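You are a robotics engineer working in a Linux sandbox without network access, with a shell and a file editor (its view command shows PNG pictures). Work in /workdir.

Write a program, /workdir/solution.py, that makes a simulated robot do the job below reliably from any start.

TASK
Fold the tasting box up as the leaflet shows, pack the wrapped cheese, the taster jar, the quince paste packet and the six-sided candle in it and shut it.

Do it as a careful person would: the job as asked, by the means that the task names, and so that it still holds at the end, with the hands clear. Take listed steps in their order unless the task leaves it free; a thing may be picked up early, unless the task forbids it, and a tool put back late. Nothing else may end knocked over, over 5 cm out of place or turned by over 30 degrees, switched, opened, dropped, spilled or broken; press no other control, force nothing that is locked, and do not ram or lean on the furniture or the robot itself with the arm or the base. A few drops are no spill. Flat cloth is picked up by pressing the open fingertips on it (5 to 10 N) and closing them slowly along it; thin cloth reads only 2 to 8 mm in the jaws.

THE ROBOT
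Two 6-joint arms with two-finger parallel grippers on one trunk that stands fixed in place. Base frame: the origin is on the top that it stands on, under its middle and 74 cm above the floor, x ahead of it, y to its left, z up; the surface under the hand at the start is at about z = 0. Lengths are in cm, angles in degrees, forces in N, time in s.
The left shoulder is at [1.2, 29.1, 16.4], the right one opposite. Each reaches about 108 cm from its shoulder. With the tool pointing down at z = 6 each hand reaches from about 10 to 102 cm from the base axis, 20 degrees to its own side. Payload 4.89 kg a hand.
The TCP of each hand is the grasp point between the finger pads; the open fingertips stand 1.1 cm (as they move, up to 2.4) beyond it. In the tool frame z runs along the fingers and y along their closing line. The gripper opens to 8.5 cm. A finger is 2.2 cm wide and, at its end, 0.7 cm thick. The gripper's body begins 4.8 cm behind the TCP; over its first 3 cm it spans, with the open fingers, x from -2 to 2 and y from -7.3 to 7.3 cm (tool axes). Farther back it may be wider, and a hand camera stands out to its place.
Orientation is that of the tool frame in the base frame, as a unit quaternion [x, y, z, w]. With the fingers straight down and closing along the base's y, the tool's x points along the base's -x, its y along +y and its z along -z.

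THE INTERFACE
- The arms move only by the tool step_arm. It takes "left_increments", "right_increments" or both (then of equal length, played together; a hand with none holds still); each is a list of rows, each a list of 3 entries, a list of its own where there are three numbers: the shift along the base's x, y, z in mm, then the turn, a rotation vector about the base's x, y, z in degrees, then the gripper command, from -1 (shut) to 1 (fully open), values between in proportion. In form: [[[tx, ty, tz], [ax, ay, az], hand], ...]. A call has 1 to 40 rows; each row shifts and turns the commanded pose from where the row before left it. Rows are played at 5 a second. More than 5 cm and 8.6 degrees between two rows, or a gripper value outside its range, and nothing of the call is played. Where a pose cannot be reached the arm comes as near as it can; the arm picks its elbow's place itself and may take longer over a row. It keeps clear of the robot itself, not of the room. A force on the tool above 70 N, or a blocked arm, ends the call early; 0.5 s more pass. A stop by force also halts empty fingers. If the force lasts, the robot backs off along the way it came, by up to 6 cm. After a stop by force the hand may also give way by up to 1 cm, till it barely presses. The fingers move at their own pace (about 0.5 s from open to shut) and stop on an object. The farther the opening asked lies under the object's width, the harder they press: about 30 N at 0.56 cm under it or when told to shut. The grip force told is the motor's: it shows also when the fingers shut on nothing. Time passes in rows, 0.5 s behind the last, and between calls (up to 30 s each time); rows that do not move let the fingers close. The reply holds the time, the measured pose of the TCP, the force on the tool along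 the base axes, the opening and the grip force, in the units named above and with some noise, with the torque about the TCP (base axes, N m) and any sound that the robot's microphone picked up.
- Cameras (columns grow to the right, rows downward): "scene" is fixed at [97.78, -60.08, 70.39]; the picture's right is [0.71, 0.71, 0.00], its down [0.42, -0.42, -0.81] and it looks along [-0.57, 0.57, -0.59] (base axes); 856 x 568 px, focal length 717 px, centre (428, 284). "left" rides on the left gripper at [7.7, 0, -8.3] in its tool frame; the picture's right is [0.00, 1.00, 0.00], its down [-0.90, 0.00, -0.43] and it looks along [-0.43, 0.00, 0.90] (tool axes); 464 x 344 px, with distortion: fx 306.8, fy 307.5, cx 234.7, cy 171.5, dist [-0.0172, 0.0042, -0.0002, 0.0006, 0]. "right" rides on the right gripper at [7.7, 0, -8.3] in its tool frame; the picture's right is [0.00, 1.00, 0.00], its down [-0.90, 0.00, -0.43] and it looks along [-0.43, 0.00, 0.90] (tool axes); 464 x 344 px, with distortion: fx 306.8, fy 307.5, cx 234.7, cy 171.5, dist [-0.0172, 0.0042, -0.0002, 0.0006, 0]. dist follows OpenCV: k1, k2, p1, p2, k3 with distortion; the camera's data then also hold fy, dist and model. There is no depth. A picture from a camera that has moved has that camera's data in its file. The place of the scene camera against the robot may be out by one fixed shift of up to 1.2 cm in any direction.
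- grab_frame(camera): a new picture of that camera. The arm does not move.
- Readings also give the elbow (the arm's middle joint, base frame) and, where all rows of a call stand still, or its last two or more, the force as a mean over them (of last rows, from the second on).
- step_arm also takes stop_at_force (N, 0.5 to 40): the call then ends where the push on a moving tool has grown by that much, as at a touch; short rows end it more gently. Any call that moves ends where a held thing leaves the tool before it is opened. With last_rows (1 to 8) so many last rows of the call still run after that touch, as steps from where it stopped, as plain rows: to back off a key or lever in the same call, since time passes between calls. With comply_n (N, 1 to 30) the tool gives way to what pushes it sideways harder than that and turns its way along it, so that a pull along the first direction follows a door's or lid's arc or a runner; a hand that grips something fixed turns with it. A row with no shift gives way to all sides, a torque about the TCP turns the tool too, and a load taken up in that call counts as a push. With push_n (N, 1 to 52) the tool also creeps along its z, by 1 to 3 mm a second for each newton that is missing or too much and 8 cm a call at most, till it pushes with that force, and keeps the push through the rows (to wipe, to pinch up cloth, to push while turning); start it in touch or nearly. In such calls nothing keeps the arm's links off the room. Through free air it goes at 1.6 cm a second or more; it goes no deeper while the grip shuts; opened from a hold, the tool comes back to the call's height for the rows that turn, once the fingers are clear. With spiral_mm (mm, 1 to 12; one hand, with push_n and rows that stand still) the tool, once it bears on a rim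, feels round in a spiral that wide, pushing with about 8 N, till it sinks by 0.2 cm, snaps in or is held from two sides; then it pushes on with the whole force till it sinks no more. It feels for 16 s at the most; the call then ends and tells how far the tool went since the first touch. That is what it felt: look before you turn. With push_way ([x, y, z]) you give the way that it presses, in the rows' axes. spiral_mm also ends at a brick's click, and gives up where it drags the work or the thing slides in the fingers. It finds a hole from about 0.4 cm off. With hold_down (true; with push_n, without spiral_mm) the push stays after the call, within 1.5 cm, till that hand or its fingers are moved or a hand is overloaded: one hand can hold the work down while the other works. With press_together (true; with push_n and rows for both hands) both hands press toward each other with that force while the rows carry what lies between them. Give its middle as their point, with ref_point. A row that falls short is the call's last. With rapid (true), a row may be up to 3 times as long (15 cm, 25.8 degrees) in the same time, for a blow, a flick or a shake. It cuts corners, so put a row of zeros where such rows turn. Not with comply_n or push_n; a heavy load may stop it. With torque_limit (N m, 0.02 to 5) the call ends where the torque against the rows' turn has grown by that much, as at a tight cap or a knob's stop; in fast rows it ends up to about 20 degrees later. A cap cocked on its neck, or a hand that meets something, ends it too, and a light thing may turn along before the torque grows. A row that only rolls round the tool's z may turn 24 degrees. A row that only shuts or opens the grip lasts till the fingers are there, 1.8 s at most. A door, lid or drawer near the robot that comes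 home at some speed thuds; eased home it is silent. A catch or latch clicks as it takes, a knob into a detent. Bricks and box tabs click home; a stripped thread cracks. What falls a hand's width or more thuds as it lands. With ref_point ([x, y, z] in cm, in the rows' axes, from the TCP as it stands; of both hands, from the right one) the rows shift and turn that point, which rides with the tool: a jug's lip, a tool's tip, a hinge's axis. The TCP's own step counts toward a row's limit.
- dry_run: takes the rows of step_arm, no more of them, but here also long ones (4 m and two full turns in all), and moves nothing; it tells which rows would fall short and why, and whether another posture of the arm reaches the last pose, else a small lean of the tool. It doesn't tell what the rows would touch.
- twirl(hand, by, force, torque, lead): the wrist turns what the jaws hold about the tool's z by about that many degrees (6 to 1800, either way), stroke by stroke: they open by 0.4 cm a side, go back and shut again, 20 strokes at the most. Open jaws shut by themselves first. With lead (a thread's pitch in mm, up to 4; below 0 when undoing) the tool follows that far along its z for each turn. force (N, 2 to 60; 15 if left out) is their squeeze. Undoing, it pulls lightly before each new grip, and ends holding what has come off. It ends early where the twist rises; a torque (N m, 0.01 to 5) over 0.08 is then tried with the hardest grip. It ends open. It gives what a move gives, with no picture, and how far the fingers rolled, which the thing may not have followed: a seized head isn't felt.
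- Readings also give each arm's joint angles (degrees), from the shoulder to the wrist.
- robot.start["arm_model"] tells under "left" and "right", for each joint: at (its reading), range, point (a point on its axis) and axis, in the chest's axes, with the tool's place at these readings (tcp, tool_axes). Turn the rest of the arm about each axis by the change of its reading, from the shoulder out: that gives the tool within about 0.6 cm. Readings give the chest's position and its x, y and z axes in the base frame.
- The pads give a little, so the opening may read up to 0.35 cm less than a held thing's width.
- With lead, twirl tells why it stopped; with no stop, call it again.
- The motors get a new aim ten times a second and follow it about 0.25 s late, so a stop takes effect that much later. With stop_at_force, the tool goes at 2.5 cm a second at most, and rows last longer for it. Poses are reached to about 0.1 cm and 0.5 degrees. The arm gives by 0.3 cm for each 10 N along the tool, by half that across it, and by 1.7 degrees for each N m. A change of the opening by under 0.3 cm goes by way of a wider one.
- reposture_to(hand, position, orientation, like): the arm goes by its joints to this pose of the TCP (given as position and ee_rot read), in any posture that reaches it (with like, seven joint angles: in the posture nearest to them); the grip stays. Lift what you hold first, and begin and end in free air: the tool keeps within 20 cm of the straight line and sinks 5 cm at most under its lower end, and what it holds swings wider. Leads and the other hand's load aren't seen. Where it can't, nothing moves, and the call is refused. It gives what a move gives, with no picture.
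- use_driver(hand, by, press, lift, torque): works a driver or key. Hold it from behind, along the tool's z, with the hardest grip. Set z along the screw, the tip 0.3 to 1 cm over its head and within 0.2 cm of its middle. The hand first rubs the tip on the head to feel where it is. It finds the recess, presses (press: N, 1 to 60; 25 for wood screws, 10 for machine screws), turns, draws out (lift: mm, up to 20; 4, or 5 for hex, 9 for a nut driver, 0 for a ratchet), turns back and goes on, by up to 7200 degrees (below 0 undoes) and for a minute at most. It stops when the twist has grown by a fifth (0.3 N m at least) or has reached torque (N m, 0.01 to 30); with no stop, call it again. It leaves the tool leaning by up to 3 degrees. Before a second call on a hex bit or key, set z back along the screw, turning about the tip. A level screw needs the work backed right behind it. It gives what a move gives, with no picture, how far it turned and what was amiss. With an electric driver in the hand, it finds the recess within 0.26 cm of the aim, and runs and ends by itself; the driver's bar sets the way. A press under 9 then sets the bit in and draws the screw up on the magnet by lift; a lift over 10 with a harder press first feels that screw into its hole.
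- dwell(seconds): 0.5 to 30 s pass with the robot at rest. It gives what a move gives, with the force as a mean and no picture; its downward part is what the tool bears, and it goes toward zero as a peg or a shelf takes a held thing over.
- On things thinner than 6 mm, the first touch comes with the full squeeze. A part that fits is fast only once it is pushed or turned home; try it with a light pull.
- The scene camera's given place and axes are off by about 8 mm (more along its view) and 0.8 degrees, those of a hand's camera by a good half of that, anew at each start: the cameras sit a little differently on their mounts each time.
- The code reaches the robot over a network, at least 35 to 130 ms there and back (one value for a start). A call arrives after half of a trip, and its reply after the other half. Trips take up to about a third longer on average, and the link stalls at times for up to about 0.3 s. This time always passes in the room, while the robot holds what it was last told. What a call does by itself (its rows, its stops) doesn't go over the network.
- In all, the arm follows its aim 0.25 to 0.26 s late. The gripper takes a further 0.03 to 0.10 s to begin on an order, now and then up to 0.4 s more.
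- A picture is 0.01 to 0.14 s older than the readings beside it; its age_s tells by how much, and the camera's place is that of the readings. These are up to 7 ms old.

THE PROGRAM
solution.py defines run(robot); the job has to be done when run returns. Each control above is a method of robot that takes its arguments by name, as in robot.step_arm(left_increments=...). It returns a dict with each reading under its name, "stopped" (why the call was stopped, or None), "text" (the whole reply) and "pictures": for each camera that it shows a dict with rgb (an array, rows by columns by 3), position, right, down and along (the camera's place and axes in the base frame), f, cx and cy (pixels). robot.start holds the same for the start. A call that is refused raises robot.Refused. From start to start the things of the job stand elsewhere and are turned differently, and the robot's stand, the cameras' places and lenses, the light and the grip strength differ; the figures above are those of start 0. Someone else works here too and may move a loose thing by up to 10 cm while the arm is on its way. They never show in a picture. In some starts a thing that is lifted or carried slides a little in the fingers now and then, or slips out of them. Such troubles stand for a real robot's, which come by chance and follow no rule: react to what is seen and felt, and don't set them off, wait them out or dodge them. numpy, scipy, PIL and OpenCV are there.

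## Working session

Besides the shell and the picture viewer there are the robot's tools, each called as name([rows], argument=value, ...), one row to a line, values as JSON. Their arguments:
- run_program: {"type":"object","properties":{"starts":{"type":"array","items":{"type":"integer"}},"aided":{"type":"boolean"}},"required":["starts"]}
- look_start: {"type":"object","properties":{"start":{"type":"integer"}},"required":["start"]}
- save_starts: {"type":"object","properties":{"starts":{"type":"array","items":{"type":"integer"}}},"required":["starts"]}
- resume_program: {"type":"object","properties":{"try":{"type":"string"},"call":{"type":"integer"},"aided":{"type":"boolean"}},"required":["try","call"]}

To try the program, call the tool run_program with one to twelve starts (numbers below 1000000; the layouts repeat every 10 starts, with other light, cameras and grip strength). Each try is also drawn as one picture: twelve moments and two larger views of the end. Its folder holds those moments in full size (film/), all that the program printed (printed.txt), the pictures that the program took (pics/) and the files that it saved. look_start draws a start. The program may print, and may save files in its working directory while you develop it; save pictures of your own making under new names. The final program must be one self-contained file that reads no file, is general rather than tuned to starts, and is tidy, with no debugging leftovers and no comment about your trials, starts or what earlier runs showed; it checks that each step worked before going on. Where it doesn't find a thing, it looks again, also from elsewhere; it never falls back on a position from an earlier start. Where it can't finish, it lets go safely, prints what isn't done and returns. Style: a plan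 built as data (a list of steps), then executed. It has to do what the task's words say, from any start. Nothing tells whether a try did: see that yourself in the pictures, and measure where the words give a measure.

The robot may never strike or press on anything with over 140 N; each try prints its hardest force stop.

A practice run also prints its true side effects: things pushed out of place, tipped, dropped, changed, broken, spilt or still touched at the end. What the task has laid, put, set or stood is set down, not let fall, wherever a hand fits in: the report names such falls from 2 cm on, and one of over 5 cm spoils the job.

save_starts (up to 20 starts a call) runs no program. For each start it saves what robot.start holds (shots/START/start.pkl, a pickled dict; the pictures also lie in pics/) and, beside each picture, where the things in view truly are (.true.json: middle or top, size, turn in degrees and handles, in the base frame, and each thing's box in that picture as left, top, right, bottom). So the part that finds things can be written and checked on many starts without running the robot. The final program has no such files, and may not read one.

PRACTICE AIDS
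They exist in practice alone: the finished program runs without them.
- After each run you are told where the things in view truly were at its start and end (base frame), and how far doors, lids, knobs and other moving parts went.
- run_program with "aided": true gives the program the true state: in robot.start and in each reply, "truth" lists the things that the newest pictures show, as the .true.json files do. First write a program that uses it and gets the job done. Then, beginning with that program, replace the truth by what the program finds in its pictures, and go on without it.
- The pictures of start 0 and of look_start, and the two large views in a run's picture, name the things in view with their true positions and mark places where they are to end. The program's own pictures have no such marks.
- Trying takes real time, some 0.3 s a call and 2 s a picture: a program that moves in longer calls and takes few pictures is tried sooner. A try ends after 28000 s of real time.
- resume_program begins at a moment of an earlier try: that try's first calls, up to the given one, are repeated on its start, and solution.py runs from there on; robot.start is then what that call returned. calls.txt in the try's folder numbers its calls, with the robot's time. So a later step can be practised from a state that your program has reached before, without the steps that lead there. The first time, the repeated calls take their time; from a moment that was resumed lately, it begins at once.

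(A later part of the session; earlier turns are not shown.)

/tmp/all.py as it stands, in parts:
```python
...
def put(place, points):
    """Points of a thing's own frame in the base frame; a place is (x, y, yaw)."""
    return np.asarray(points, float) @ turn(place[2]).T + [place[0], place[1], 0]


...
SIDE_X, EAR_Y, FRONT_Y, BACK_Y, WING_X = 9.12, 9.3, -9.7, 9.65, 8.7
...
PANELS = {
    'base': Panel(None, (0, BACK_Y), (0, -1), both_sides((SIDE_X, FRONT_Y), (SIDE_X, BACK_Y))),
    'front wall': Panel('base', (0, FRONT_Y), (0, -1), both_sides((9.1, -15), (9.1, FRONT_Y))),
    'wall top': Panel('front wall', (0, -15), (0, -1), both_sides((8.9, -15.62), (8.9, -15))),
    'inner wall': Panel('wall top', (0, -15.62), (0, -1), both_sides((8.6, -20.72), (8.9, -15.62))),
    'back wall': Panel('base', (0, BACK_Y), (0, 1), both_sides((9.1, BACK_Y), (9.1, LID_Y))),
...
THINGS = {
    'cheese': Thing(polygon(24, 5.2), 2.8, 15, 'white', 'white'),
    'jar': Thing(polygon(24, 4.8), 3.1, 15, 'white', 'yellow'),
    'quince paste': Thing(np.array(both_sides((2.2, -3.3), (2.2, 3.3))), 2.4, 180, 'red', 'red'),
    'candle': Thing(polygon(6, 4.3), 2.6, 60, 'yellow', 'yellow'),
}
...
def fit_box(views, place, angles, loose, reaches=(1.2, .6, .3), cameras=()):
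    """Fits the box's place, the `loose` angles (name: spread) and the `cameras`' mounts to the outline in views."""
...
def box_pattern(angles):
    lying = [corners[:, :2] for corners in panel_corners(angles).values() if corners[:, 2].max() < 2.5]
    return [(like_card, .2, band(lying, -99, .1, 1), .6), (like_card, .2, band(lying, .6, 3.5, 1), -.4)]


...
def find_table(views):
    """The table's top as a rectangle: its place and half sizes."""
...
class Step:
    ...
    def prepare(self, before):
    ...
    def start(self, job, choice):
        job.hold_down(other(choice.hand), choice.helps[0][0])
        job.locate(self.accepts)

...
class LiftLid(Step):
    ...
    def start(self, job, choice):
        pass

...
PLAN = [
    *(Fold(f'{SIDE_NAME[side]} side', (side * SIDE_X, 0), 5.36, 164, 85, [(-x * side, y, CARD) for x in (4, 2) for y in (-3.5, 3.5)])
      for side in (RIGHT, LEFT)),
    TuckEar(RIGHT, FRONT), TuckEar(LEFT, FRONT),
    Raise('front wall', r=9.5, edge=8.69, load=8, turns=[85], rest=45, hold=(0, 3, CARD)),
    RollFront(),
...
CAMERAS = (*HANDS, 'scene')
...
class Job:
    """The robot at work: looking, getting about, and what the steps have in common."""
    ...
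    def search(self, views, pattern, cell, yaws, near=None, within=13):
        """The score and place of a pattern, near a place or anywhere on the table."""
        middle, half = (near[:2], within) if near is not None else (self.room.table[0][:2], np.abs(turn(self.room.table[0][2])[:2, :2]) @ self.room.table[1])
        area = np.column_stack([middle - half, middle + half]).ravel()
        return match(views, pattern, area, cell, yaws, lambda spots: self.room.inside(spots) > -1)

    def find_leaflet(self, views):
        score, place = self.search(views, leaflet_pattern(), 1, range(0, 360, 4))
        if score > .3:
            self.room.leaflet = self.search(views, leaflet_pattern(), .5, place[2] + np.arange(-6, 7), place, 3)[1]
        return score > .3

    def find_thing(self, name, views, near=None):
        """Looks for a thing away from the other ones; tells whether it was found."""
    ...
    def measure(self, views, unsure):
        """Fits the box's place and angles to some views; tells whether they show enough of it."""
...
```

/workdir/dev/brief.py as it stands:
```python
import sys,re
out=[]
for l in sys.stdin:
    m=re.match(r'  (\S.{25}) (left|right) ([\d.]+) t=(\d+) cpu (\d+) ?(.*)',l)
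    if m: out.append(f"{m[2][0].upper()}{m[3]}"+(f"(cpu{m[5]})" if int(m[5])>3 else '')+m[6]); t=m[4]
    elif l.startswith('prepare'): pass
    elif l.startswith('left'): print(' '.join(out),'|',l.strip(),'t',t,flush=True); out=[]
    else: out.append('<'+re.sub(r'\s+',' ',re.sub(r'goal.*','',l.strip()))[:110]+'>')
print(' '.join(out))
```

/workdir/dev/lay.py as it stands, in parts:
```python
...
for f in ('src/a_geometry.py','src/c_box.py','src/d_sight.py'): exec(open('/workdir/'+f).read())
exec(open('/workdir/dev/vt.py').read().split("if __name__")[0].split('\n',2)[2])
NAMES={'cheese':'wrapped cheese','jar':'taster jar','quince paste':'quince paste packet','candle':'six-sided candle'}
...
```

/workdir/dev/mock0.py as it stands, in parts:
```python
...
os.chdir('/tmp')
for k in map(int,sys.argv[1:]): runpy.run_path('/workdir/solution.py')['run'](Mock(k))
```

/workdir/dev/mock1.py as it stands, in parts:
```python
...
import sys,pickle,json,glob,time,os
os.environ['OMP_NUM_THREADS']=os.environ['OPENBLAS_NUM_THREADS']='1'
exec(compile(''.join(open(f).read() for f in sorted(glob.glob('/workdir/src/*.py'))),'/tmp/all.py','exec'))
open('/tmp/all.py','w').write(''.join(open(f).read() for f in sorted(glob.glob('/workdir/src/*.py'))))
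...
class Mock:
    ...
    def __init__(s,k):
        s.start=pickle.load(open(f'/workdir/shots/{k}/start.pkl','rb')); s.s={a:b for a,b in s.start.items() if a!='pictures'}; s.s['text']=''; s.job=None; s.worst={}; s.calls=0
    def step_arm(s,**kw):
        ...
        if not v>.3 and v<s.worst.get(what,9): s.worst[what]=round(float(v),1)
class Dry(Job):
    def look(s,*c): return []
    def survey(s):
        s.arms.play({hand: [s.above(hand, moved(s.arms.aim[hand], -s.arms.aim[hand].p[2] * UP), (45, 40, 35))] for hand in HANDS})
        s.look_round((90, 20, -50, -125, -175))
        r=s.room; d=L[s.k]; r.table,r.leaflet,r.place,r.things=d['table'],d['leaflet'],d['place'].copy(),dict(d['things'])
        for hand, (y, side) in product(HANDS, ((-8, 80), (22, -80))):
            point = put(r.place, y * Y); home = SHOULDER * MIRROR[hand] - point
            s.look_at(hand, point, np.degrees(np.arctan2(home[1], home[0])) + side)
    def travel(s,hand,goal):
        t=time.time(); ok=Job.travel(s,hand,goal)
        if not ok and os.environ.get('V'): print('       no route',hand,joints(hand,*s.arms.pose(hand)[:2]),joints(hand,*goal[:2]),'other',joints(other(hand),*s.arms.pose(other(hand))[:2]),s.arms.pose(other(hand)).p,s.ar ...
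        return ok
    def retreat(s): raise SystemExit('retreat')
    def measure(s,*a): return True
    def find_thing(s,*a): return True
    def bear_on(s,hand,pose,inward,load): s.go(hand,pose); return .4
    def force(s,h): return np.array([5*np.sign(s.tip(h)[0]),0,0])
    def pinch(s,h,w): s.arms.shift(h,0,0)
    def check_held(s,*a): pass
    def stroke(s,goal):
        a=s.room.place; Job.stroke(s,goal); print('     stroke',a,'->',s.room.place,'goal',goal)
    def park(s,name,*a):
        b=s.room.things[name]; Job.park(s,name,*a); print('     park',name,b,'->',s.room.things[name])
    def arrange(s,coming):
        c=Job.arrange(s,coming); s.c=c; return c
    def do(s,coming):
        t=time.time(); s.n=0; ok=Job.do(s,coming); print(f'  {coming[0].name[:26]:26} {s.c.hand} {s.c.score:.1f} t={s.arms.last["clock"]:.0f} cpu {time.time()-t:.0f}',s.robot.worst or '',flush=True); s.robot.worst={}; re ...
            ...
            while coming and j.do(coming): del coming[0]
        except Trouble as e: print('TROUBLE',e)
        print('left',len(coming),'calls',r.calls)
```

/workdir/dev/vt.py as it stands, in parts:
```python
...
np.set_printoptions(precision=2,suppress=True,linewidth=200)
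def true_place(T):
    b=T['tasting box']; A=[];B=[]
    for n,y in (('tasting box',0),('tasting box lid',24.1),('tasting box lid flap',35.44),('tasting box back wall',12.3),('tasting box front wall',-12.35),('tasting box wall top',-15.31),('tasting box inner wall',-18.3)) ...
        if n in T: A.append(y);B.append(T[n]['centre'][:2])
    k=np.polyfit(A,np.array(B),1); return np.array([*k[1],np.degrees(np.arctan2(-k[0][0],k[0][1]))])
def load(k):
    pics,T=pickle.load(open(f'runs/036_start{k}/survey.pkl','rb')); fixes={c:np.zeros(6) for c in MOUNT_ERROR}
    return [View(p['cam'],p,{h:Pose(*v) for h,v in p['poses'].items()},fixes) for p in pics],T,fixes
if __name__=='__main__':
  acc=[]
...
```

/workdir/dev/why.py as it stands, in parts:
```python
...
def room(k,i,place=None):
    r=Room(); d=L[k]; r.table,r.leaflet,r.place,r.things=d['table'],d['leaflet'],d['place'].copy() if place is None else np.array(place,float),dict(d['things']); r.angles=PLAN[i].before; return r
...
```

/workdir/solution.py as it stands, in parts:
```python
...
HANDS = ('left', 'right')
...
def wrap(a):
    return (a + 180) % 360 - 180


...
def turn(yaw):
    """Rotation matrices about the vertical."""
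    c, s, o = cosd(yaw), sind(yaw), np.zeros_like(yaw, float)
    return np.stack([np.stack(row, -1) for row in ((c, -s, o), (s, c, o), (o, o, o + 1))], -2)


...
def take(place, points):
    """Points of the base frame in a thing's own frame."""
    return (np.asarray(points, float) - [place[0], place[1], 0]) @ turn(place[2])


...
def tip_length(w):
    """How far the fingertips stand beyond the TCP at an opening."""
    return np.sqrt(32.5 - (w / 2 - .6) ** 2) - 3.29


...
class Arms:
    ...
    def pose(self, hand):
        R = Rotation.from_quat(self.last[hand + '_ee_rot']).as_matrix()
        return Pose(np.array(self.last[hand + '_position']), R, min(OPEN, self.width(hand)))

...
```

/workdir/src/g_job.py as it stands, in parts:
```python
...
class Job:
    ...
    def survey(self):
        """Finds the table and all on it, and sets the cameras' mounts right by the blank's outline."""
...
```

```bash
cd /workdir && df -h . | tail -1; du -sh runs; ls runs/036_start0 runs/036_start0/pics | head -50; cat runs/036_start0/pics/*001*.json | head -c 900; echo; head -12 runs/036_start0/calls.txt | cut -c1-200; cat dev/s1.py; cat dev/ops.py
```

```text
/dev/vda        252G  2.0G   80G   3% /
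567M	runs
runs/036_start0:
calls.txt
film
film.png
pics
printed.txt
solution.py
survey.pkl

runs/036_start0/pics:
000_left.json
000_left.png
000_right.json
000_right.png
000_scene.json
000_scene.png
001_scene.json
001_scene.png
005_left.json
005_left.png
006_right.json
006_right.png
008_left.json
008_left.png
009_right.json
009_right.png
012_left.json
012_left.png
013_right.json
013_right.png
015_left.json
015_left.png
016_right.json
016_right.png
019_left.json
019_left.png
020_right.json
020_right.png
021_scene.json
021_scene.png
027_left.json
027_left.png
030_left.json
030_left.png
035_right.json
035_right.png
038_right.json
038_right.png
041_scene.json
041_scene.png
{"position": [97.78, -60.08, 70.39], "right": [0.7064, 0.7078, 0.0], "down": [0.4166, -0.4158, -0.8084], "along": [-0.5722, 0.5711, -0.5886], "f": 717.2, "cx": 428.0, "cy": 284.0, "age_s": 0.065}
1 0.1 s grab_frame
2 2.3 s step_arm
3 7.9 s step_arm
4 8.0 s grab_frame
5 8.1 s grab_frame
6 12.1 s step_arm
7 12.2 s grab_frame
8 12.3 s grab_frame
9 16.4 s step_arm
10 16.4 s grab_frame
11 16.5 s grab_frame
12 20.8 s step_arm
import pickle
def run(robot):
    A=Arms(robot); pics=[]; truth={}
    def grab(c):
        r=robot.grab_frame(camera=c)
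        for o in r['truth']: truth[o['name']]=o
        pics.append(dict(r['pictures'][c],cam=c,poses={h:tuple(A.pose(h)) for h in HANDS}))
    def to(goals):
        ways={}
        for h,g in goals.items():
            ways[h]=[Pose(p,R,g.w) for p,R in zip(*tool_at(h,sweep(h,A.aim[h],g)))][1:]
        A.play(ways,speed=4.5,still=2)
        for h in goals:
            e=np.linalg.norm(A.pose(h).p-A.aim[h].p)
            if e>.3: print('short',h,e)
            A.settle(h)
    grab('scene')
    A.play({h:[moved(A.aim[h],(45-A.aim[h].p[2])*UP)] for h in HANDS})
    def view(h,p,az): return Pose(np.array(p,float)*MIRROR[h],tool(-UP,-np.array([cosd(az),sind(az),0])*MIRROR[h]),OPEN)
    for az in (90,20,-50,-125,-175):
        to({h:view(h,(34,27,45),az) for h in HANDS})
        for h in HANDS: grab(h)
    grab('scene')
    b=truth['tasting box']; pl=(*b['centre'][:2],b['yaw'])
    for h in HANDS:
        to({other(h):view(other(h),(34,50,45),0)})
        for y,d in ((-8,1),(22,-1)) if (h=='left')==(abs(pl[2])<90) else ((-8,1),(22,-1)):
            c=put(pl,[0,y,0]); c[0]=max(c[0],22); base=SHOULDER*MIRROR[h]; az0=np.degrees(np.arctan2(*(c-base)[1::-1]))+80*d
            f=np.array([cosd(az0),sind(az0),0]); to({h:Pose(c+31*UP-2*f,tool(-UP,-f),OPEN)}); grab(h)
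        to({h:view(h,(34,50,45),0)})
    grab('scene')
    pickle.dump((pics,truth),open('survey.pkl','wb')); print(A.last['clock'])
def wall(x,h,sg,y,cam,top=164):
    H=Hinge(x,h,[9.12*sg,y],[sg,0],cam)
    r,z0=H.lift(5.3,load=15,pre=.5); r+=.1
    H.go([H.arc(r,0,z0)],mm=5,hold=2)
    H.go([H.arc(r,t,z0) for t in range(3,31,3)]+[H.arc(np.interp(t,[30,70],[r,4.2]),t,z0,al=np.interp(t,[30,60],[3.5,15])) for t in range(33,71,4)]+[H.push(5.3,t,4.2) for t in range(75,top+1,5)],hold=1)
    c=top
    for k in range(4):
        H.go([H.push(5.3,c,4.2)],hold=2); u,z=H.tip(); a=np.degrees(np.arctan2(z-.15,u))+2; H.log(f'over {c:.0f} {a:.1f}')
        if a>top-1.5: break
        c+=top-a
    H.go([H.push(5.3,t,4.2) for t in range(top,60,-10)]+[H(3,8,5)],hold=1); H.log('rest')
def ears(x,h,end):
    for sg in (1,-1):
        H=Hinge(x,h,[9.12*sg,9.3*end],[sg,0],[0,end])
        def ear(p,r=3.4,w=6.5):
            h=1.1*abs(sind(p))+.5*abs(cosd(p))+.15
            return H(-r*sind(p)+h*cosd(p)+.45,2.3,0,w,-1,along=r*cosd(p)+h*sind(p))
        a=ear(-70); H.go([(a[0]+[0,0,7],a[1],a[2]),a],hold=1)
        H.go([ear(p) for p in range(-70,151,10)],hold=1); H.log('ear')
        H.go([H(.15,2.3,0,2.6,1,along=-3.4)],hold=2,mm=8); H.log('support')
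        H.go([H(1.5,2.3,0,6.5,1,along=-3.4)],hold=2); H.go([H(1.5,9,0,6.5,1,along=-3.4)],hold=1); H.log('ear rest')
def front_up(x,h):
    H=Hinge(x,h,[0,-9.7],[0,-1],[-1,0]); r=9.5
    S=lambda t,a,dz=0: H(r*cosd(t),r*sind(t)+dz,0,0,0,along=-a-1.1)
    H.go([S(0,9.3,9),S(0,9.3,.5)],hold=1); x.touch(h,[0,0,-1.5],f=3); z0=H.tip(0)[1]
    a=8.4; H.go([S(0,9.2,z0)])
    for k in range(6):
        H.go([S(0,a,z0-.05)],hold=3,mm=4); F=-np.array(x.last[h+'_ft_force'])@H.cam; H.log(f'pre {z0:.2f} a={a:.2f} P={F:.1f}')
        if F>7: break
        a-=min(.3,(9-F)/30)
    H.go([S(t,a,z0) for t in range(3,22,3)],hold=1); H.log(f"21 P={-np.array(x.last[h+'_ft_force'])@H.cam:.1f}")
    H.go([S(t,a,z0) for t in range(24,37,3)]+[S(36,10),H(14,6,10,0,0,along=-10)],hold=1); H.log('rest')
def front_push(x,h):
    H=Hinge(x,h,[0,-9.7],[0,-1],[-1,0])
    H.go([H(12.5,6,45),H(12,.55,45)],hold=1); H.go([H(10,.55,45)],mm=4,stop_at_force=8); H.log('under')
    H.go([H(np.interp(t,[0,60],[10,8.3])*cosd(t)+.15*sind(t),.55*cosd(t)+np.interp(t,[0,60],[10,8.3])*sind(t),np.interp(t,[20,70],[45,20])) for t in range(5,93,4)],hold=1); H.log('up')
    H.go([H(4,9,25),H(10,11,30),H(11,6,40,4.1)],hold=1); H.log('out')
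def front_roll(x,h):
    H=Hinge(x,h,[0,-9.7],[0,-1],[-1,0])
    H.go([H(13,7,40,4.1,-1),H(12,3.6,40,4.1,-1)]+[H(8.7*cosd(t)+.7*sind(t),8.7*sind(t),40,4.1,-1) for t in range(25,91,5)],hold=1); H.log('in')
    def roll(p,r=3.4):
        hu,hz=np.interp(p,[0,90,180],[0,-.2,-.62]),5.45
        iu,iz=hu-r*sind(p)+.15*cosd(p),hz+r*cosd(p)+.15*sind(p); al=np.interp(p,[60,90,135,170],[40,25,10,0])
        return H(iu,iz,al,4.1 if p<60 else (.17-iu)/cosd(al),-1)
    for p0,p1 in ((0,45),(45,90),(90,120),(120,150),(150,170),(170,180)):
        H.go([roll(p) for p in range(p0+5,p1+1,5)],hold=2); H.log(f'roll {p1}')
        if p1 in (90,150): x.grab('scene')
    H.go([H(-.3,2.05,0,0,0)],hold=4); H.log('squeeze')
    H.go([H(-.3,2.05,0,4,0)],hold=3); H.log('open')
    H.go([H(-.3,14,0,4,0)],hold=1); H.log('away'); x.grab('scene'); x.grab(h)
def flap(x,h,o,d,cam,L,top,load=15):
    H=Hinge(x,h,o,d,cam); rr=L-1.1
    r,z0=H.lift(L,load=load,pre=.5); r+=.1
    H.go([H.arc(r,0,z0)],mm=5,hold=2)
    H.go([H.arc(r,t,z0) for t in range(3,31,3)]+[H.arc(np.interp(t,[30,70],[r,rr]),t,z0,al=np.interp(t,[30,60],[3.5,15])) for t in range(33,71,4)]+[H.push(L,t,rr) for t in range(75,top+1,5)],hold=1)
    c=top
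    for k in range(4):
        H.go([H.push(L,c,rr)],hold=2); u,z=H.tip(); a=np.degrees(np.arctan2(z-.15,u))+2; H.log(f'over {c:.0f} {a:.1f}')
        if a>top-1.5: break
        c+=top-a
    H.go([H.push(L,t,rr) for t in range(top,40,-10)]+[H(5,8,5)],hold=1); H.log('rest')
def away(x,h,p=None):
    p=p or [42,30 if h=='left' else -34,25]
    x.go(**{h:[(np.array([*x.cmd[h][0][:2],max(18,x.cmd[h][0][2])]),x.cmd[h][1]),(np.array(p,float),tool([0,0,-1],x=[-1,0,0]))]})
def pack(x,h,name,at,w):
    o=x.truth[name]; c,B=x.frame(); p=np.array([*o['centre'][:2],0.])
    base=np.array([6,42 if h=='left' else -42,0.])
    def best(ang,step,p):
        a0=np.degrees(np.arctan2(*(base-p)[1::-1])); return ang+step*np.round((a0-ang)/step)
    ya=best(o['yaw']+(90 if 'candle' in name else 0),180 if 'quince' in name else 60,p); R=tool(-UP,x=[cosd(ya),sind(ya),0])
    g=min(1,(w+2)/4.25-1); z=.5+tiplen(w)
    x.go(**{h:[(p+[0,0,16],R,g),(p+[0,0,z+.3],R,g)]},hold=1); x.go(**{h:[(p+[0,0,z],R,(w-.8)/4.25-1)]},hold=4); x.show(name,(h,))
    q=c+B@[*at,0]; d=B@[*at,0]; yb=best(np.degrees(np.arctan2(d[1],d[0])),180,q); Q=tool(-UP,x=[cosd(yb),sind(yb),0])
    x.go(**{h:[(p+[0,0,14],R),(q+[0,0,14],Q),(q+[0,0,z+1.2],Q)]},hold=1); x.touch(h,[0,0,-2],f=3); x.show('set',(h,))
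    x.go(**{h:[(x.cmd[h][0],Q,(w+1)/4.25-1)]},hold=3); x.shift(h,[0,0,12])
def lidpt(x,tb,tl,a,n,xx=0):
    c,B=x.frame() if not hasattr(x,'fr') else x.fr; g=tb+tl
    return c+B@[xx,9.65+5.3*cosd(tb)+a*cosd(g)+n*sind(g),.15+5.3*sind(tb)+a*sind(g)-n*cosd(g)]
def lean(x,al,cam):
    c,B=x.frame() if not hasattr(x,'fr') else x.fr
    return B@tool([0,-sind(al),-cosd(al)],x=cam)
def flappt(x,tb,tl,ph,s,n):
    c,B=x.fr; g=tb+tl+ph
    return lidpt(x,tb,tl,18.29,0)+B@[0,s*cosd(g)+n*sind(g),s*sind(g)-n*cosd(g)]
def vblock(x,tl,back=0,zz=3.8):
    c,B=x.fr; al=min(np.arange(0,80,.1),key=lambda a:abs(zz+8.5*sind(a)-5.6-(8.5*cosd(a)-.25)/np.tan(np.radians(tl))))
    R=lean(x,al,[-1,0,0]); return (c+B@[0,9.9+back-4.25*cosd(al),zz+4.25*sind(al)]-1.1*R[:,2],R,1)
```

```bash
cd /workdir && python3 -c "
import pickle
pics,T=pickle.load(open('runs/036_start5/survey.pkl','rb'))
for n,t in T.items(): print(n,{k:v for k,v in t.items() if k not in ('boxes','box')})
print([p['cam'] for p in pics])
" | cut -c1-330; sed -n 1,200p dev/xlib.py | grep -n -i "truth" 
```

```text
tasting box {'name': 'tasting box', 'centre': [49.3, -5.7, 0.2], 'size': [18.3, 19.3, 0.3], 'yaw': 0.0, 'tilt': 0, 'foot_top_z': [0.0, 0.3]}
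wrapped cheese {'name': 'wrapped cheese', 'centre': [56.2, -30.7, 1.4], 'size': [5.2, 5.2, 2.8], 'yaw': 122.0, 'tilt': 0, 'foot_top_z': [0.0, 2.8]}
tasting box inside {'name': 'tasting box inside', 'top': [49.3, -5.5, 0.3], 'size': [15.6, 15.6], 'yaw': 0.0}
taster jar {'name': 'taster jar', 'centre': [33.1, -33.2, 1.6], 'size': [4.8, 4.8, 3.1], 'yaw': -99.0, 'tilt': 0, 'foot_top_z': [0.0, 3.1]}
quince paste packet {'name': 'quince paste packet', 'centre': [25.3, -18.0, 1.2], 'size': [6.6, 4.4, 2.4], 'yaw': -149.0, 'tilt': 0, 'foot_top_z': [0.0, 2.4]}
six-sided candle {'name': 'six-sided candle', 'centre': [61.3, 30.1, 1.3], 'size': [4.3, 5.0, 2.6], 'yaw': 149.0, 'tilt': 0, 'foot_top_z': [0.0, 2.6]}
tasting box right front ear {'name': 'tasting box right front ear', 'centre': [61.1, -18.0, 0.2], 'handles': [[60.7, -20.2, 0.2]], 'moves': 'turns', 'axis': [-1.0, 0.0, 0.0], 'pivot': [61.2, -15.0, 0.2], 'now': 0.0, 'shut_open': [90.0, 0.0]}
tasting box inner wall {'name': 'tasting box inner wall', 'centre': [49.3, -24.0, 0.2], 'handles': [[49.3, -25.8, 0.2]], 'moves': 'turns', 'axis': [-1.0, 0.0, 0.0], 'pivot': [49.3, -21.4, 0.2], 'now': -0.0, 'shut_open': [90.0, 0.0]}
tasting box wall top {'name': 'tasting box wall top', 'centre': [49.3, -21.0, 0.2], 'moves': 'turns', 'axis': [-1.0, 0.0, 0.0], 'pivot': [49.3, -20.7, 0.2], 'now': -0.0, 'shut_open': [90.0, 0.0]}
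tasting box front wall {'name': 'tasting box front wall', 'centre': [49.3, -18.0, 0.2], 'moves': 'turns', 'axis': [-1.0, 0.0, 0.0], 'pivot': [49.3, -15.4, 0.2], 'now': 0.0, 'shut_open': [90.0, 0.0]}
tasting box right lid wing {'name': 'tasting box right lid wing', 'centre': [60.1, 18.8, 0.2], 'handles': [[61.7, 20.0, 0.2]], 'moves': 'turns', 'axis': [0.0, -1.0, 0.0], 'pivot': [58.0, 18.4, 0.2], 'now': 0.0, 'shut_open': [90.0, 0.0]}
tasting box lid {'name': 'tasting box lid', 'centre': [49.3, 18.4, 0.2], 'moves': 'turns', 'axis': [1.0, 0.0, 0.0], 'pivot': [49.3, 9.2, 0.2], 'now': -0.0, 'shut_open': [90.0, 0.0]}
tasting box right back ear {'name': 'tasting box right back ear', 'centre': [61.1, 6.5, 0.2], 'handles': [[60.6, 8.8, 0.2]], 'moves': 'turns', 'axis': [1.0, 0.0, 0.0], 'pivot': [61.1, 3.6, 0.2], 'now': 0.0, 'shut_open': [90.0, 0.0]}
tasting box back wall {'name': 'tasting box back wall', 'centre': [49.3, 6.6, 0.2], 'moves': 'turns', 'axis': [1.0, 0.0, 0.0], 'pivot': [49.3, 3.9, 0.2], 'now': 0.0, 'shut_open': [90.0, 0.0]}
tasting box right side {'name': 'tasting box right side', 'centre': [61.1, -5.7, 0.2], 'moves': 'turns', 'axis': [0.0, -1.0, 0.0], 'pivot': [58.4, -5.7, 0.2], 'now': 0.0, 'shut_open': [90.0, 0.0]}
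tasting box lid flap {'name': 'tasting box lid flap', 'centre': [49.3, 29.8, 0.2], 'handles': [[49.3, 31.2, 0.2]], 'moves': 'turns', 'axis': [1.0, 0.0, 0.0], 'pivot': [49.3, 27.5, 0.2], 'now': 0.0, 'shut_open': [90.0, 0.0]}
leaflet {'name': 'leaflet', 'centre': [23.5, 15.5, 13.3], 'size': [42.0, 19.3, 26.5], 'yaw': 74.0, 'tilt': 0, 'foot_top_z': [0.0, 26.5]}
tasting box left front ear {'name': 'tasting box left front ear', 'centre': [37.5, -18.0, 0.2], 'handles': [[38.5, -20.2, 0.2]], 'moves': 'turns', 'axis': [-1.0, 0.0, 0.0], 'pivot': [37.4, -15.0, 0.2], 'now': 0.0, 'shut_open': [90.0, 0.0]}
tasting box left side {'name': 'tasting box left side', 'centre': [37.5, -5.7, 0.2], 'moves': 'turns', 'axis': [0.0, 1.0, 0.0], 'pivot': [40.1, -5.7, 0.2], 'now': 0.0, 'shut_open': [90.0, 0.0]}
tasting box left back ear {'name': 'tasting box left back ear', 'centre': [37.5, 6.5, 0.2], 'handles': [[38.5, 8.8, 0.2]], 'moves': 'turns', 'axis': [1.0, 0.0, 0.0], 'pivot': [37.4, 3.6, 0.2], 'now': 0.0, 'shut_open': [90.0, 0.0]}
tasting box left lid wing {'name': 'tasting box left lid wing', 'centre': [38.5, 18.8, 0.2], 'handles': [[36.9, 20.0, 0.2]], 'moves': 'turns', 'axis': [0.0, 1.0, 0.0], 'pivot': [40.6, 18.4, 0.2], 'now': 0.0, 'shut_open': [90.0, 0.0]}
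['scene', 'left', 'right', 'left', 'right', 'left', 'right', 'left', 'right', 'left', 'right', 'scene', 'left', 'left', 'right', 'right', 'scene']
31:        s.r=robot; s.last=robot.start; s.cmd={}; s.g={}; s.truth={}
38:        t=r.get('truth')
41:            for o in t: s.truth[o['name']]=dict(o,clock=r.get('clock',s.last.get('clock')))
70:        b=s.truth['tasting box']
71:        now={''.join(w[0] for w in n[12:].split())if len(n)>15 else n[12:]:round(t['now']) for n,t in s.truth.items() if 'now' in t}; old=getattr(s,'old',{}); s.old=now
74:        b=s.truth['tasting box']; return np.array([*b['centre'][:2],0.]),rot([0,0,1],b['yaw'])
```

```bash
cd /workdir && cat > dev/t6.py <<'E'
import sys,pickle,glob,time,os
os.environ['OMP_NUM_THREADS']=os.environ['OPENBLAS_NUM_THREADS']='1'
exec(compile(''.join(open(f).read() for f in sorted(glob.glob('/workdir/src/*.py'))),'/tmp/all.py','exec'))
exec('def true_place'+open('dev/vt.py').read().split('def true_place')[1].split('if __name__')[0])
np.set_printoptions(precision=1,suppress=True,linewidth=200)
N={'cheese':'wrapped cheese','jar':'taster jar','quince paste':'quince paste packet','candle':'six-sided candle'}
class R: pass
for k in map(int,sys.argv[1:]):
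    V,T,fixes=load(k); tp=true_place(T); t0=time.time(); r=R(); r.start=pickle.load(open(f'shots/{k}/start.pkl','rb')); j=Job(r); j.fixes=fixes; room=j.room
    views=V[:12]; room.table=find_table(views)
    score,place=j.search(views,box_pattern({}),1,range(-180,180,4))
    room.place=fit_box(views,place,{},{},(2,1,.5,.3),CAMERAS).place
    ok=[j.find_leaflet(views)]+[j.find_thing(n,views) for n in ('candle','cheese','quince paste','jar')]
    L=T.get('leaflet')
    print(k,round(score,2),room.place-tp,ok,room.leaflet is not None and (put(room.leaflet,[0,9.65,0])[:2],room.leaflet[2]),L and (L['centre'][:2],L['yaw']),[(n[:2],p[:2]-T[N[n]]['centre'][:2],round((p[2]-T[N[n]]['yaw'])%THINGS[n].period)) for n,p in room.things.items()],round(time.time()-t0))
    print('   measure',j.measure(V[12:15]+V[-1:],['right side']),room.place-tp,room.angles,round(time.time()-t0))
E
python3 dev/t6.py 0 1 2 3 4 > /tmp/a.txt 2>&1 & python3 dev/t6.py 5 6 7 8 9 > /tmp/b.txt 2>&1; wait; cat /tmp/a.txt /tmp/b.txt | sed 's/array//g; s/np.float64//g; s/np.True_/T/g; s/np.False_/F/g'
```

```text
0 0.9 [ 0.1 -0.2 -0.2] [T, T, T, T, T] (([17.6,  1.2]), (89.0)) ([19.5, 2.1], 84.0) [('ca', ([ 0.1, -0. ]), 53), ('ch', ([-0.1, -0.1]), 9), ('qu', ([0.3, 0.1]), 90), ('ja', ([ 0., -0.]), 12)] 6
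   measure True [ 0.  -0.1 -0.1] {'right side': (0.09472590870089029)} 6
1 0.92 [ 0.1  0.  -0. ] [T, T, T, T, T] (([16.7, -2.5]), (89.0)) ([20.1, -3.2], 98.0) [('ca', ([0., 0.]), 57), ('ch', ([0.1, 0.1]), 1), ('qu', ([0. , 0.2]), 92), ('ja', ([0.1, 0. ]), 14)] 5
   measure True [ 0. -0.  0.] {'right side': (7.567106440235902)} 6
2 0.88 [-0.1  0.   0.1] [T, T, T, T, T] (([-16.3,   6. ]), (89.0)) None [('ca', ([0. , 0.1]), 6), ('ch', ([0.1, 0. ]), 14), ('qu', ([1.4, 1.2]), 15), ('ja', ([-0.1,  0.1]), 3)] 5
   measure True [-0.  0.  0.] {'right side': (1.1216116520607065)} 5
3 0.88 [-0.1  0.1 -0.4] [T, T, T, T, T] (([-4.9, 83.7]), (358.0)) None [('ca', ([ 0.2, -0.1]), 0), ('ch', ([-0.1,  0.1]), 9), ('qu', ([ 1.7, -0.3]), 33), ('ja', ([ 0.2, -0. ]), 14)] 5
   measure True [-0.1 -0.  -0.2] {'right side': (1.8413534531511158)} 5
4 0.87 [-0.2  0.1 -0. ] [T, T, T, T, T] (([-20.3,  16.3]), (87.0)) None [('ca', ([ 0. , -0.7]), 15), ('ch', ([-0.1,  0. ]), 3), ('qu', ([-0.1,  0.1]), 91), ('ja', ([0.1, 0. ]), 6)] 5
   measure True [-0.1  0.  -0. ] {'right side': (1.7847967235666347)} 5
5 0.9 [-0.7  0.5  3.4] [T, T, T, T, T] (([18.2, 13.5]), (86.0)) ([23.5, 15.5], 74.0) [('ca', ([-0.5,  0. ]), 16), ('ch', ([ 0.1, -0.1]), 13), ('qu', ([0.2, 0. ]), 92), ('ja', ([0., 0.]), 9)] 6
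   measure True [-0.8  0.5  3.5] {'right side': (0.8266091715745927)} 6
6 0.9 [-0.1  0.  -0.1] [T, T, T, T, T] (([ 48.4, -28.2]), (269.0)) None [('ca', ([ 0.1, -0.8]), 5), ('ch', ([-0.,  0.]), 0), ('qu', ([-0.2, -0.2]), 89), ('ja', ([-0. , -0.2]), 11)] 5
   measure True [-0.  -0.1 -0.1] {'right side': (2.103156344119504)} 5
7 0.9 [-0.1  0.1 -0.2] [T, T, T, T, T] (([-20.8,  13.3]), (96.0)) None [('ca', ([ 0.2, -0.6]), 54), ('ch', ([-0.1, -0.1]), 8), ('qu', ([0., 0.]), 93), ('ja', ([0.2, 0. ]), 12)] 5
   measure True [-0.   0.  -0.1] {'right side': (1.7302787186328943)} 5
8 0.81 [-0.1  0.1 -0.2] [T, T, T, T, T] (([40.4,  4.1]), (273.0)) ([39.9, 3.7], -87.0) [('ca', ([0.5, 0. ]), 7), ('ch', ([ 0.6, -0.4]), 9), ('qu', ([ 0.3, -1.1]), 90), ('ja', ([0., 0.]), 13)] 6
   measure True [-0.1  0.   0.2] {'right side': (-2.6213504231180518)} 6
9 0.93 [ 0.1 -0.1 -0.1] [T, T, T, T, T] (([17.7,  1.3]), (87.0)) ([19.2, 1.7], 85.0) [('ca', ([0.1, 0. ]), 7), ('ch', ([-0.5,  0.3]), 0), ('qu', ([-0.2,  0. ]), 91), ('ja', ([-0.2,  0.2]), 12)] 5
   measure True [ 0.  -0.1 -0.1] {'right side': (0.2754469981429083)} 6
```

```bash
cd /workdir && cat > dev/wrap.py <<'E'


# ================================================================ DEV WRAPPER
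import pickle, time, traceback, inspect
np.set_printoptions(precision=2, suppress=True, linewidth=200)
TN = {'cheese': 'wrapped cheese', 'jar': 'taster jar', 'quince paste': 'quince paste packet', 'candle': 'six-sided candle'}
PN = {n: 'tasting box ' + n.replace('wing', 'lid wing').replace('flap', 'lid flap') for n in PANELS if n != 'base'}
AB = {n: ''.join(w[0] for w in n.split()) if ' ' in n else n for n in PANELS}
def fl(v, d=1): return '(' + ','.join(f'{x:.{d}f}' for x in v) + ')'
class Spy:
    def __init__(s, robot, n=0):
        s.r, s.start, s.Refused, s.n, s.grabs, s.T, s.job, s.old = robot, robot.start, robot.Refused, n, 0, {}, None, {}
        s.f = open('log.txt', 'w'); s.clock = robot.start.get('clock', 0); s.eat(robot.start)
    def log(s, *a): print(*a, file=s.f, flush=True)
    def eat(s, r):
        s.clock = r.get('clock', s.clock)
        for o in r.get('truth') or []: s.T[o['name']] = dict(o, n=s.n)
    def angles(s, age=1e9): return {n: s.T[t]['now'] for n, t in PN.items() if t in s.T and 'now' in s.T[t] and s.n - s.T[t]['n'] <= age}
    def place(s):
        b = s.T.get('tasting box')
        if not b: return None
        A, B = [(0, 0)], [b['centre'][:2]]
        for n, at in (('front wall', (0, FRONT_Y)), ('back wall', (0, BACK_Y)), ('right side', (SIDE_X, 0)), ('left side', (-SIDE_X, 0))):
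            if PN[n] in s.T and s.T[PN[n]]['n'] == b['n'] and 'pivot' in s.T[PN[n]]: A.append(at); B.append(s.T[PN[n]]['pivot'][:2])
        if len(A) < 3: return np.array([*b['centre'][:2], b['yaw']])
        A, B = np.array(A) @ [1, 1j], np.array(B) @ [1, 1j]; z = ((B - B.mean()) * np.conj(A - A.mean())).sum(); z /= abs(z); c = B.mean() - z * A.mean()
        return np.array([c.real, c.imag, np.degrees(np.angle(z))])
    def grab_frame(s, **k):
        r = s.r.grab_frame(**k); s.n += 1; s.grabs += 1; s.eat(r); return r
    def step_arm(s, **k):
        r = s.r.step_arm(**k); s.n += 1; s.eat(r); P = s.place(); P = np.zeros(3) if P is None else P
        who = [f'{f.function}' for f in inspect.stack(0)[1:8] if f.function not in ('play', 'go', 'shift', 'run', 'do', '<genexpr>')][:2]
        t = f'{s.n} {s.clock:.0f}s {"<".join(who)}'
        for h in HANDS:
            R = Rotation.from_quat(r[h + '_ee_rot']).as_matrix(); w = max(0, r[h + '_grip_width']); F = np.array(r[h + '_ft_force']) @ turn(P[2])
            if h + '_increments' in k: t += f' {h[0].upper()}{len(k[h + "_increments"])} tip{fl(take(P, np.array(r[h + "_position"]) + tip_length(w) * R[:, 2]), 2)} w{w:.2f} F{fl(F, 0)}'
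            elif np.abs(F).max() > 3: t += f' {h[0]}F{fl(F, 0)}'
        now = {n: round(a) for n, a in s.angles().items()}; now['at'] = fl(P); now['tilt'] = s.T.get('tasting box', {}).get('tilt')
        for n, tn in {**TN, 'leaflet': 'leaflet'}.items():
            if tn in s.T: now[n] = fl([*s.T[tn]['centre'], s.T[tn]['yaw']]) + (f'tilt{s.T[tn]["tilt"]}' if s.T[tn].get('tilt') else '')
        t += ' | ' + ' '.join(f'{AB.get(n, n)}={a}' for n, a in now.items() if s.old.get(n, 0) != a); s.old = now
        s.log(t, ('STOP ' + r['stopped'][:110]) if r['stopped'] else '', ' '.join(re.findall(r'heard: (.*)', r['text'])))
        return r
class Dev(Job):
    records = []
    def look(s, *cameras):
        first = s.robot.grabs; views = Job.look(s, *cameras)
        for i, v in enumerate(views): v.tag = (first + i, v.camera, {h: tuple(s.arms.pose(h)) for h in HANDS})
        return views
    def state(s): 
        r = s.room
        return dict(n=s.robot.n, table=r.table, leaflet=r.leaflet, place=r.place, angles=dict(r.angles), things=dict(r.things), packed=set(r.packed), fixes=dict(s.fixes))
    def record(s, kind, views, **k):
        s.records.append(dict(kind=kind, views=[v.tag for v in views], state=s.state(), T=dict(s.robot.T), true=(s.robot.place(), s.robot.angles()), **k))
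        pickle.dump(s.records, open('records.pkl', 'wb'))
    def measure(s, views, unsure):
        s.record('measure', views, unsure=list(unsure)); t = time.process_time(); ok = Job.measure(s, views, unsure); S, r = s.robot, s.room
        P, A = S.place(), S.angles()
        if P is None: S.log('   SEE', ok, fl(r.place, 2), {AB[n]: round(a) for n, a in r.angles.items()}); return ok
        e = r.place - P; e[2] = wrap(e[2]); bad = {n: r.angles[n] - A[n] for n in r.angles if n in A and abs(r.angles[n] - A[n]) > 4}
        S.log(f'   SEE#{len(s.records) - 1}', ok, 'err', fl(e, 2), ' '.join(f'{AB[n]}:{r.angles[n]:.0f}/{A[n]:.0f}' for n in bad), f'base {r.angles.get("base", 0):.0f} cpu {time.process_time() - t:.1f}')
        if HELP and (not ok or np.abs(e * [1, 1, .3]).max() > .25 or any(abs(b) > 8 and n in unsure for n, b in bad.items())):
            S.log('   HELPED'); r.place = r.place - e; r.angles.update({n: A[n] for n in [*r.angles, *unsure] if n in A}); return True
        return ok
    def find_thing(s, name, views, near=None):
        s.record('thing', views, name=name, near=near); ok = Job.find_thing(s, name, views, near); o = s.robot.T.get(TN[name])
        if o:
            P = np.array([*o['centre'][:2], o['yaw'] + 90 * (name == 'quince paste')]); p = THINGS[name].period; e = s.room.things.get(name, P + 99) - P; e[2] = (e[2] + p / 2) % p - p / 2
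            s.robot.log(f'   THING#{len(s.records) - 1}', name, ok, 'err', fl(e, 2))
            if HELP and np.abs(e * [1, 1, .04 * (p > 15)]).max() > .5: s.robot.log('   HELPED'); s.room.things[name] = P; return True
        return ok
    def find_leaflet(s, views):
        s.record('leaflet', views); ok = Job.find_leaflet(s, views); L = s.room.leaflet
        s.robot.log('   LEAFLET', ok, L is not None and fl([*put(L, [0, 9.65, 0])[:2], L[2]])); return ok
    def arrange(s, coming):
        t = time.process_time(); c = Job.arrange(s, coming); s.robot.log(f'   CHOICE {c.hand} {c.how} {c.score:.1f} cpu {time.process_time() - t:.0f}'); return c
    def retreat(s):
        s.robot.log('   RETREAT', traceback.format_exc().strip().splitlines()[-1]); s.troubles = getattr(s, 'troubles', 0) + 1
        if s.troubles > TROUBLES: raise KeyboardInterrupt
        Job.retreat(s)
    def do(s, coming):
        i = len(PLAN) - len(coming); s.robot.log(f'== {i} {coming[0].name} at call {s.robot.n}'); s.record('step', [], i=i)
        if i >= UPTO: raise KeyboardInterrupt
        return Job.do(s, coming)
    def survey(s):
        if not STATE: return Job.survey(s)
        for k, v in STATE.items():
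            if k in vars(s.room): setattr(s.room, k, v)
        s.fixes.update(STATE['fixes'])
PlainJob, plain_run = Job, run
def run(robot):
    S = Spy(robot, STATE['n'] if STATE else 0); angles = {}
    for step in PLAN: step.prepare(angles); angles = step.after
    job, coming = Dev(S), PLAN[FIRST:]
    try:
        job.survey()
        while coming and job.do(coming): del coming[0]
    except KeyboardInterrupt: pass
    except Exception: S.log(traceback.format_exc()); print(traceback.format_exc()[-400:])
    S.log('LEFT', len(coming)); print('left', len(coming), 'clock', S.clock)
E
cat > dev/mk.py <<'E'
"""mk.py [HELP=1] [UPTO=n] [TROUBLES=n] [from=runs/NNN_startK:step] -> solution.py with the dev wrapper; mk.py final -> plain."""
import sys,glob,pickle,numpy as np
src=''.join(open(f).read() for f in sorted(glob.glob('/workdir/src/*.py')))
if sys.argv[1:]==['final']: open('/workdir/solution.py','w').write(src); sys.exit()
o=dict(HELP='1',UPTO='99',TROUBLES='4',FIRST='0',STATE='None'); o.update(a.split('=',1) for a in sys.argv[1:])
if 'from' in o:
    d,i=o.pop('from').split(':'); r=[r for r in pickle.load(open(f'/workdir/runs/{d}/records.pkl','rb')) if r['kind']=='step' and r['i']==int(i)][0]
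    np.set_printoptions(precision=5); o['STATE']=repr(r['state']).replace('array(','np.array('); o['FIRST']=i; print('resume at call',r['state']['n'])
extra=open(o.pop('extra')).read() if 'extra' in o else ''
open('/workdir/solution.py','w').write(src+open('/workdir/dev/wrap.py').read()+''.join(f'{k} = {v}\n' for k,v in o.items())+extra)
E
python3 dev/mk.py TROUBLES=5 && python3 -c "
import solution; print('ok')"
sed -i "s/    def retreat(s): raise SystemExit('retreat')/    def retreat(s): raise Stop()/; s/^class Dry(Job):/class Stop(BaseException): pass\nclass Dry(Job):/; s/        except Trouble as e: print('TROUBLE',e)/        except (Trouble,Stop) as e: print('TROUBLE',e)/" dev/mock1.py; (timeout 900 python3 dev/mock1.py 5 0 9 | python3 dev/brief.py > /tmp/m1.txt 2>&1 &  timeout 900 python3 dev/mock1.py 2 3 6 7 | python3 dev/brief.py > /tmp/m2.txt 2>&1; wait; cat /tmp/m1.txt /tmp/m2.txt)
```

```text
ok
<== 5> <survey 72 {}> R4.0 L3.4 R4.0 R4.0 R4.0 R3.6 L2.4 L3.6 <stroke [48.5 -5.1 3.4] -> [ 52.5 -11.1 3.4] > L3.3(cpu8) R4.0 L2.7 L2.2 R4.0 R4.0 L4.0 <park candle [ 61.3 30.1 149. ] -> [ 40. 36. 180.]> L4.0 R2.6 <stroke [ 52.5 -11.1 3.4] -> [ 52.5 -11.1 33.4] > L2.2(cpu19) <stroke [ 52.5 -11.1 33.4] -> [ 52.5 -26.1 3.4] > L1.6(cpu8) | left 0 calls 320 t 867
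<== 0> <survey 72 {}> R3.2 L4.0 R3.9 R3.6 R4.0 <stroke [ 50.6 -12.3 -15. ] -> [ 50.6 -9.3 -37.5] > R2.1(cpu8) R2.2 L4.0 L2.4 <stroke [ 50.6 -9.3 -37.5] -> [ 54.6 -21.3 22.5] > L2.3 L2.2 L4.0 R4.0 R4.0 R4.0 R4.0 <stroke [ 54.6 -21.3 22.5] -> [ 50.6 -21.3 7.5] > R2.1(cpu6) L2.2 <stroke [ 50.6 -21.3 7.5] -> [ 48.6 -30.3 -0. ] > L1.5(cpu8) | left 0 calls 321 t 884
<== 9> <survey 78 {}> R3.2 L3.7 R4.0 R3.9 R3.7 <stroke [ 48.8 -20.9 -7.7] -> [ 42.8 -20.9 -0.2] > R1.2(cpu7) L2.2 <stroke [ 42.8 -20.9 -0.2] -> [ 46.8 -26.9 -0.2] > L3.1(cpu6) L2.8 R2.2 L2.5 L4.0 R4.0 R4.0 L4.0 R4.0 L4.0 L2.6 <stroke [ 46.8 -26.9 -0.2] -> [ 48.8 -32.9 -0.2] > L1.5(cpu10) | left 0 calls 308 t 846

<== 2> <survey 70 {}> L4.0 <stroke [27.6 7.6 33.3] -> [33.6 1.6 48.3] > R4.0 R4.0 R4.0 L4.0 R4.0 L4.0 R2.6 <stroke [33.6 1.6 48.3] -> [35.6 -4.4 3.3] > L2.1 L4.0 R2.2 R0.8 R4.0 R4.0 <pack the quince paste: there is no way for the arms> <TROUBLE> | left 5 calls 242 t 675
<== 3> <survey 69 {}> R3.7 <park candle [20.2 42.8 27. ] -> [ 20. 68. 270.]> <stroke [ 18.3 2.4 -25.2] -> [ 24.3 11.4 -10.2] > L2.8 R4.0 <stroke [ 24.3 11.4 -10.2] -> [ 24.3 20.4 -10.2] > L2.8 R4.0 R4.0 L4.0 <stroke [ 24.3 20.4 -10.2] -> [ 22.3 2.4 -10.2] > L3.0 R3.3 L3.6 <fold up the left wing: the cheese cannot be moved to a better place> <TROUBLE> | left 9 calls 205 t 602
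<== 6> <survey 71 {}> L4.0 <stroke [24.5 4.2 13.8] -> [32.5 7.2 -1.2] > L3.4 R4.0 R2.6 R4.0 R1.2 L4.0 L3.1 L2.4 L4.0 <stroke [32.5 7.2 -1.2] -> [30.5 -7.8 -1.2] > R2.2 L2.5 L4.0 L4.0 L4.0 L4.0 L4.0 L4.0 <stroke [30.5 -7.8 -1.2] -> [ 26.5 -7.8 -61.2] > L2.6(cpu4) | left 0 calls 309 t 849
<== 7> <survey 69 {}> R4.0 <park quince paste [ 27.2 -20.8 234. ] -> [32. 60. 0.]> <stroke [ 21. 2.1 -19.8] -> [31. -3.9 10.2] > R2.5 R4.0 R3.7 L4.0 R4.0 L4.0 <stroke [31. -3.9 10.2] -> [ 31. -12.9 2.7] > L2.2 L3.0 L4.0 L4.0 L2.7 L4.0 L4.0 L4.0 L4.0 L4.0 L4.0 <stroke [ 31. -12.9 2.7] -> [ 27. -6.9 -57.3] > L2.8 | left 0 calls 323 t 891
```

```bash
cd /workdir && python3 dev/mk.py TROUBLES=2 UPTO=12
```

```text
(no output)
```

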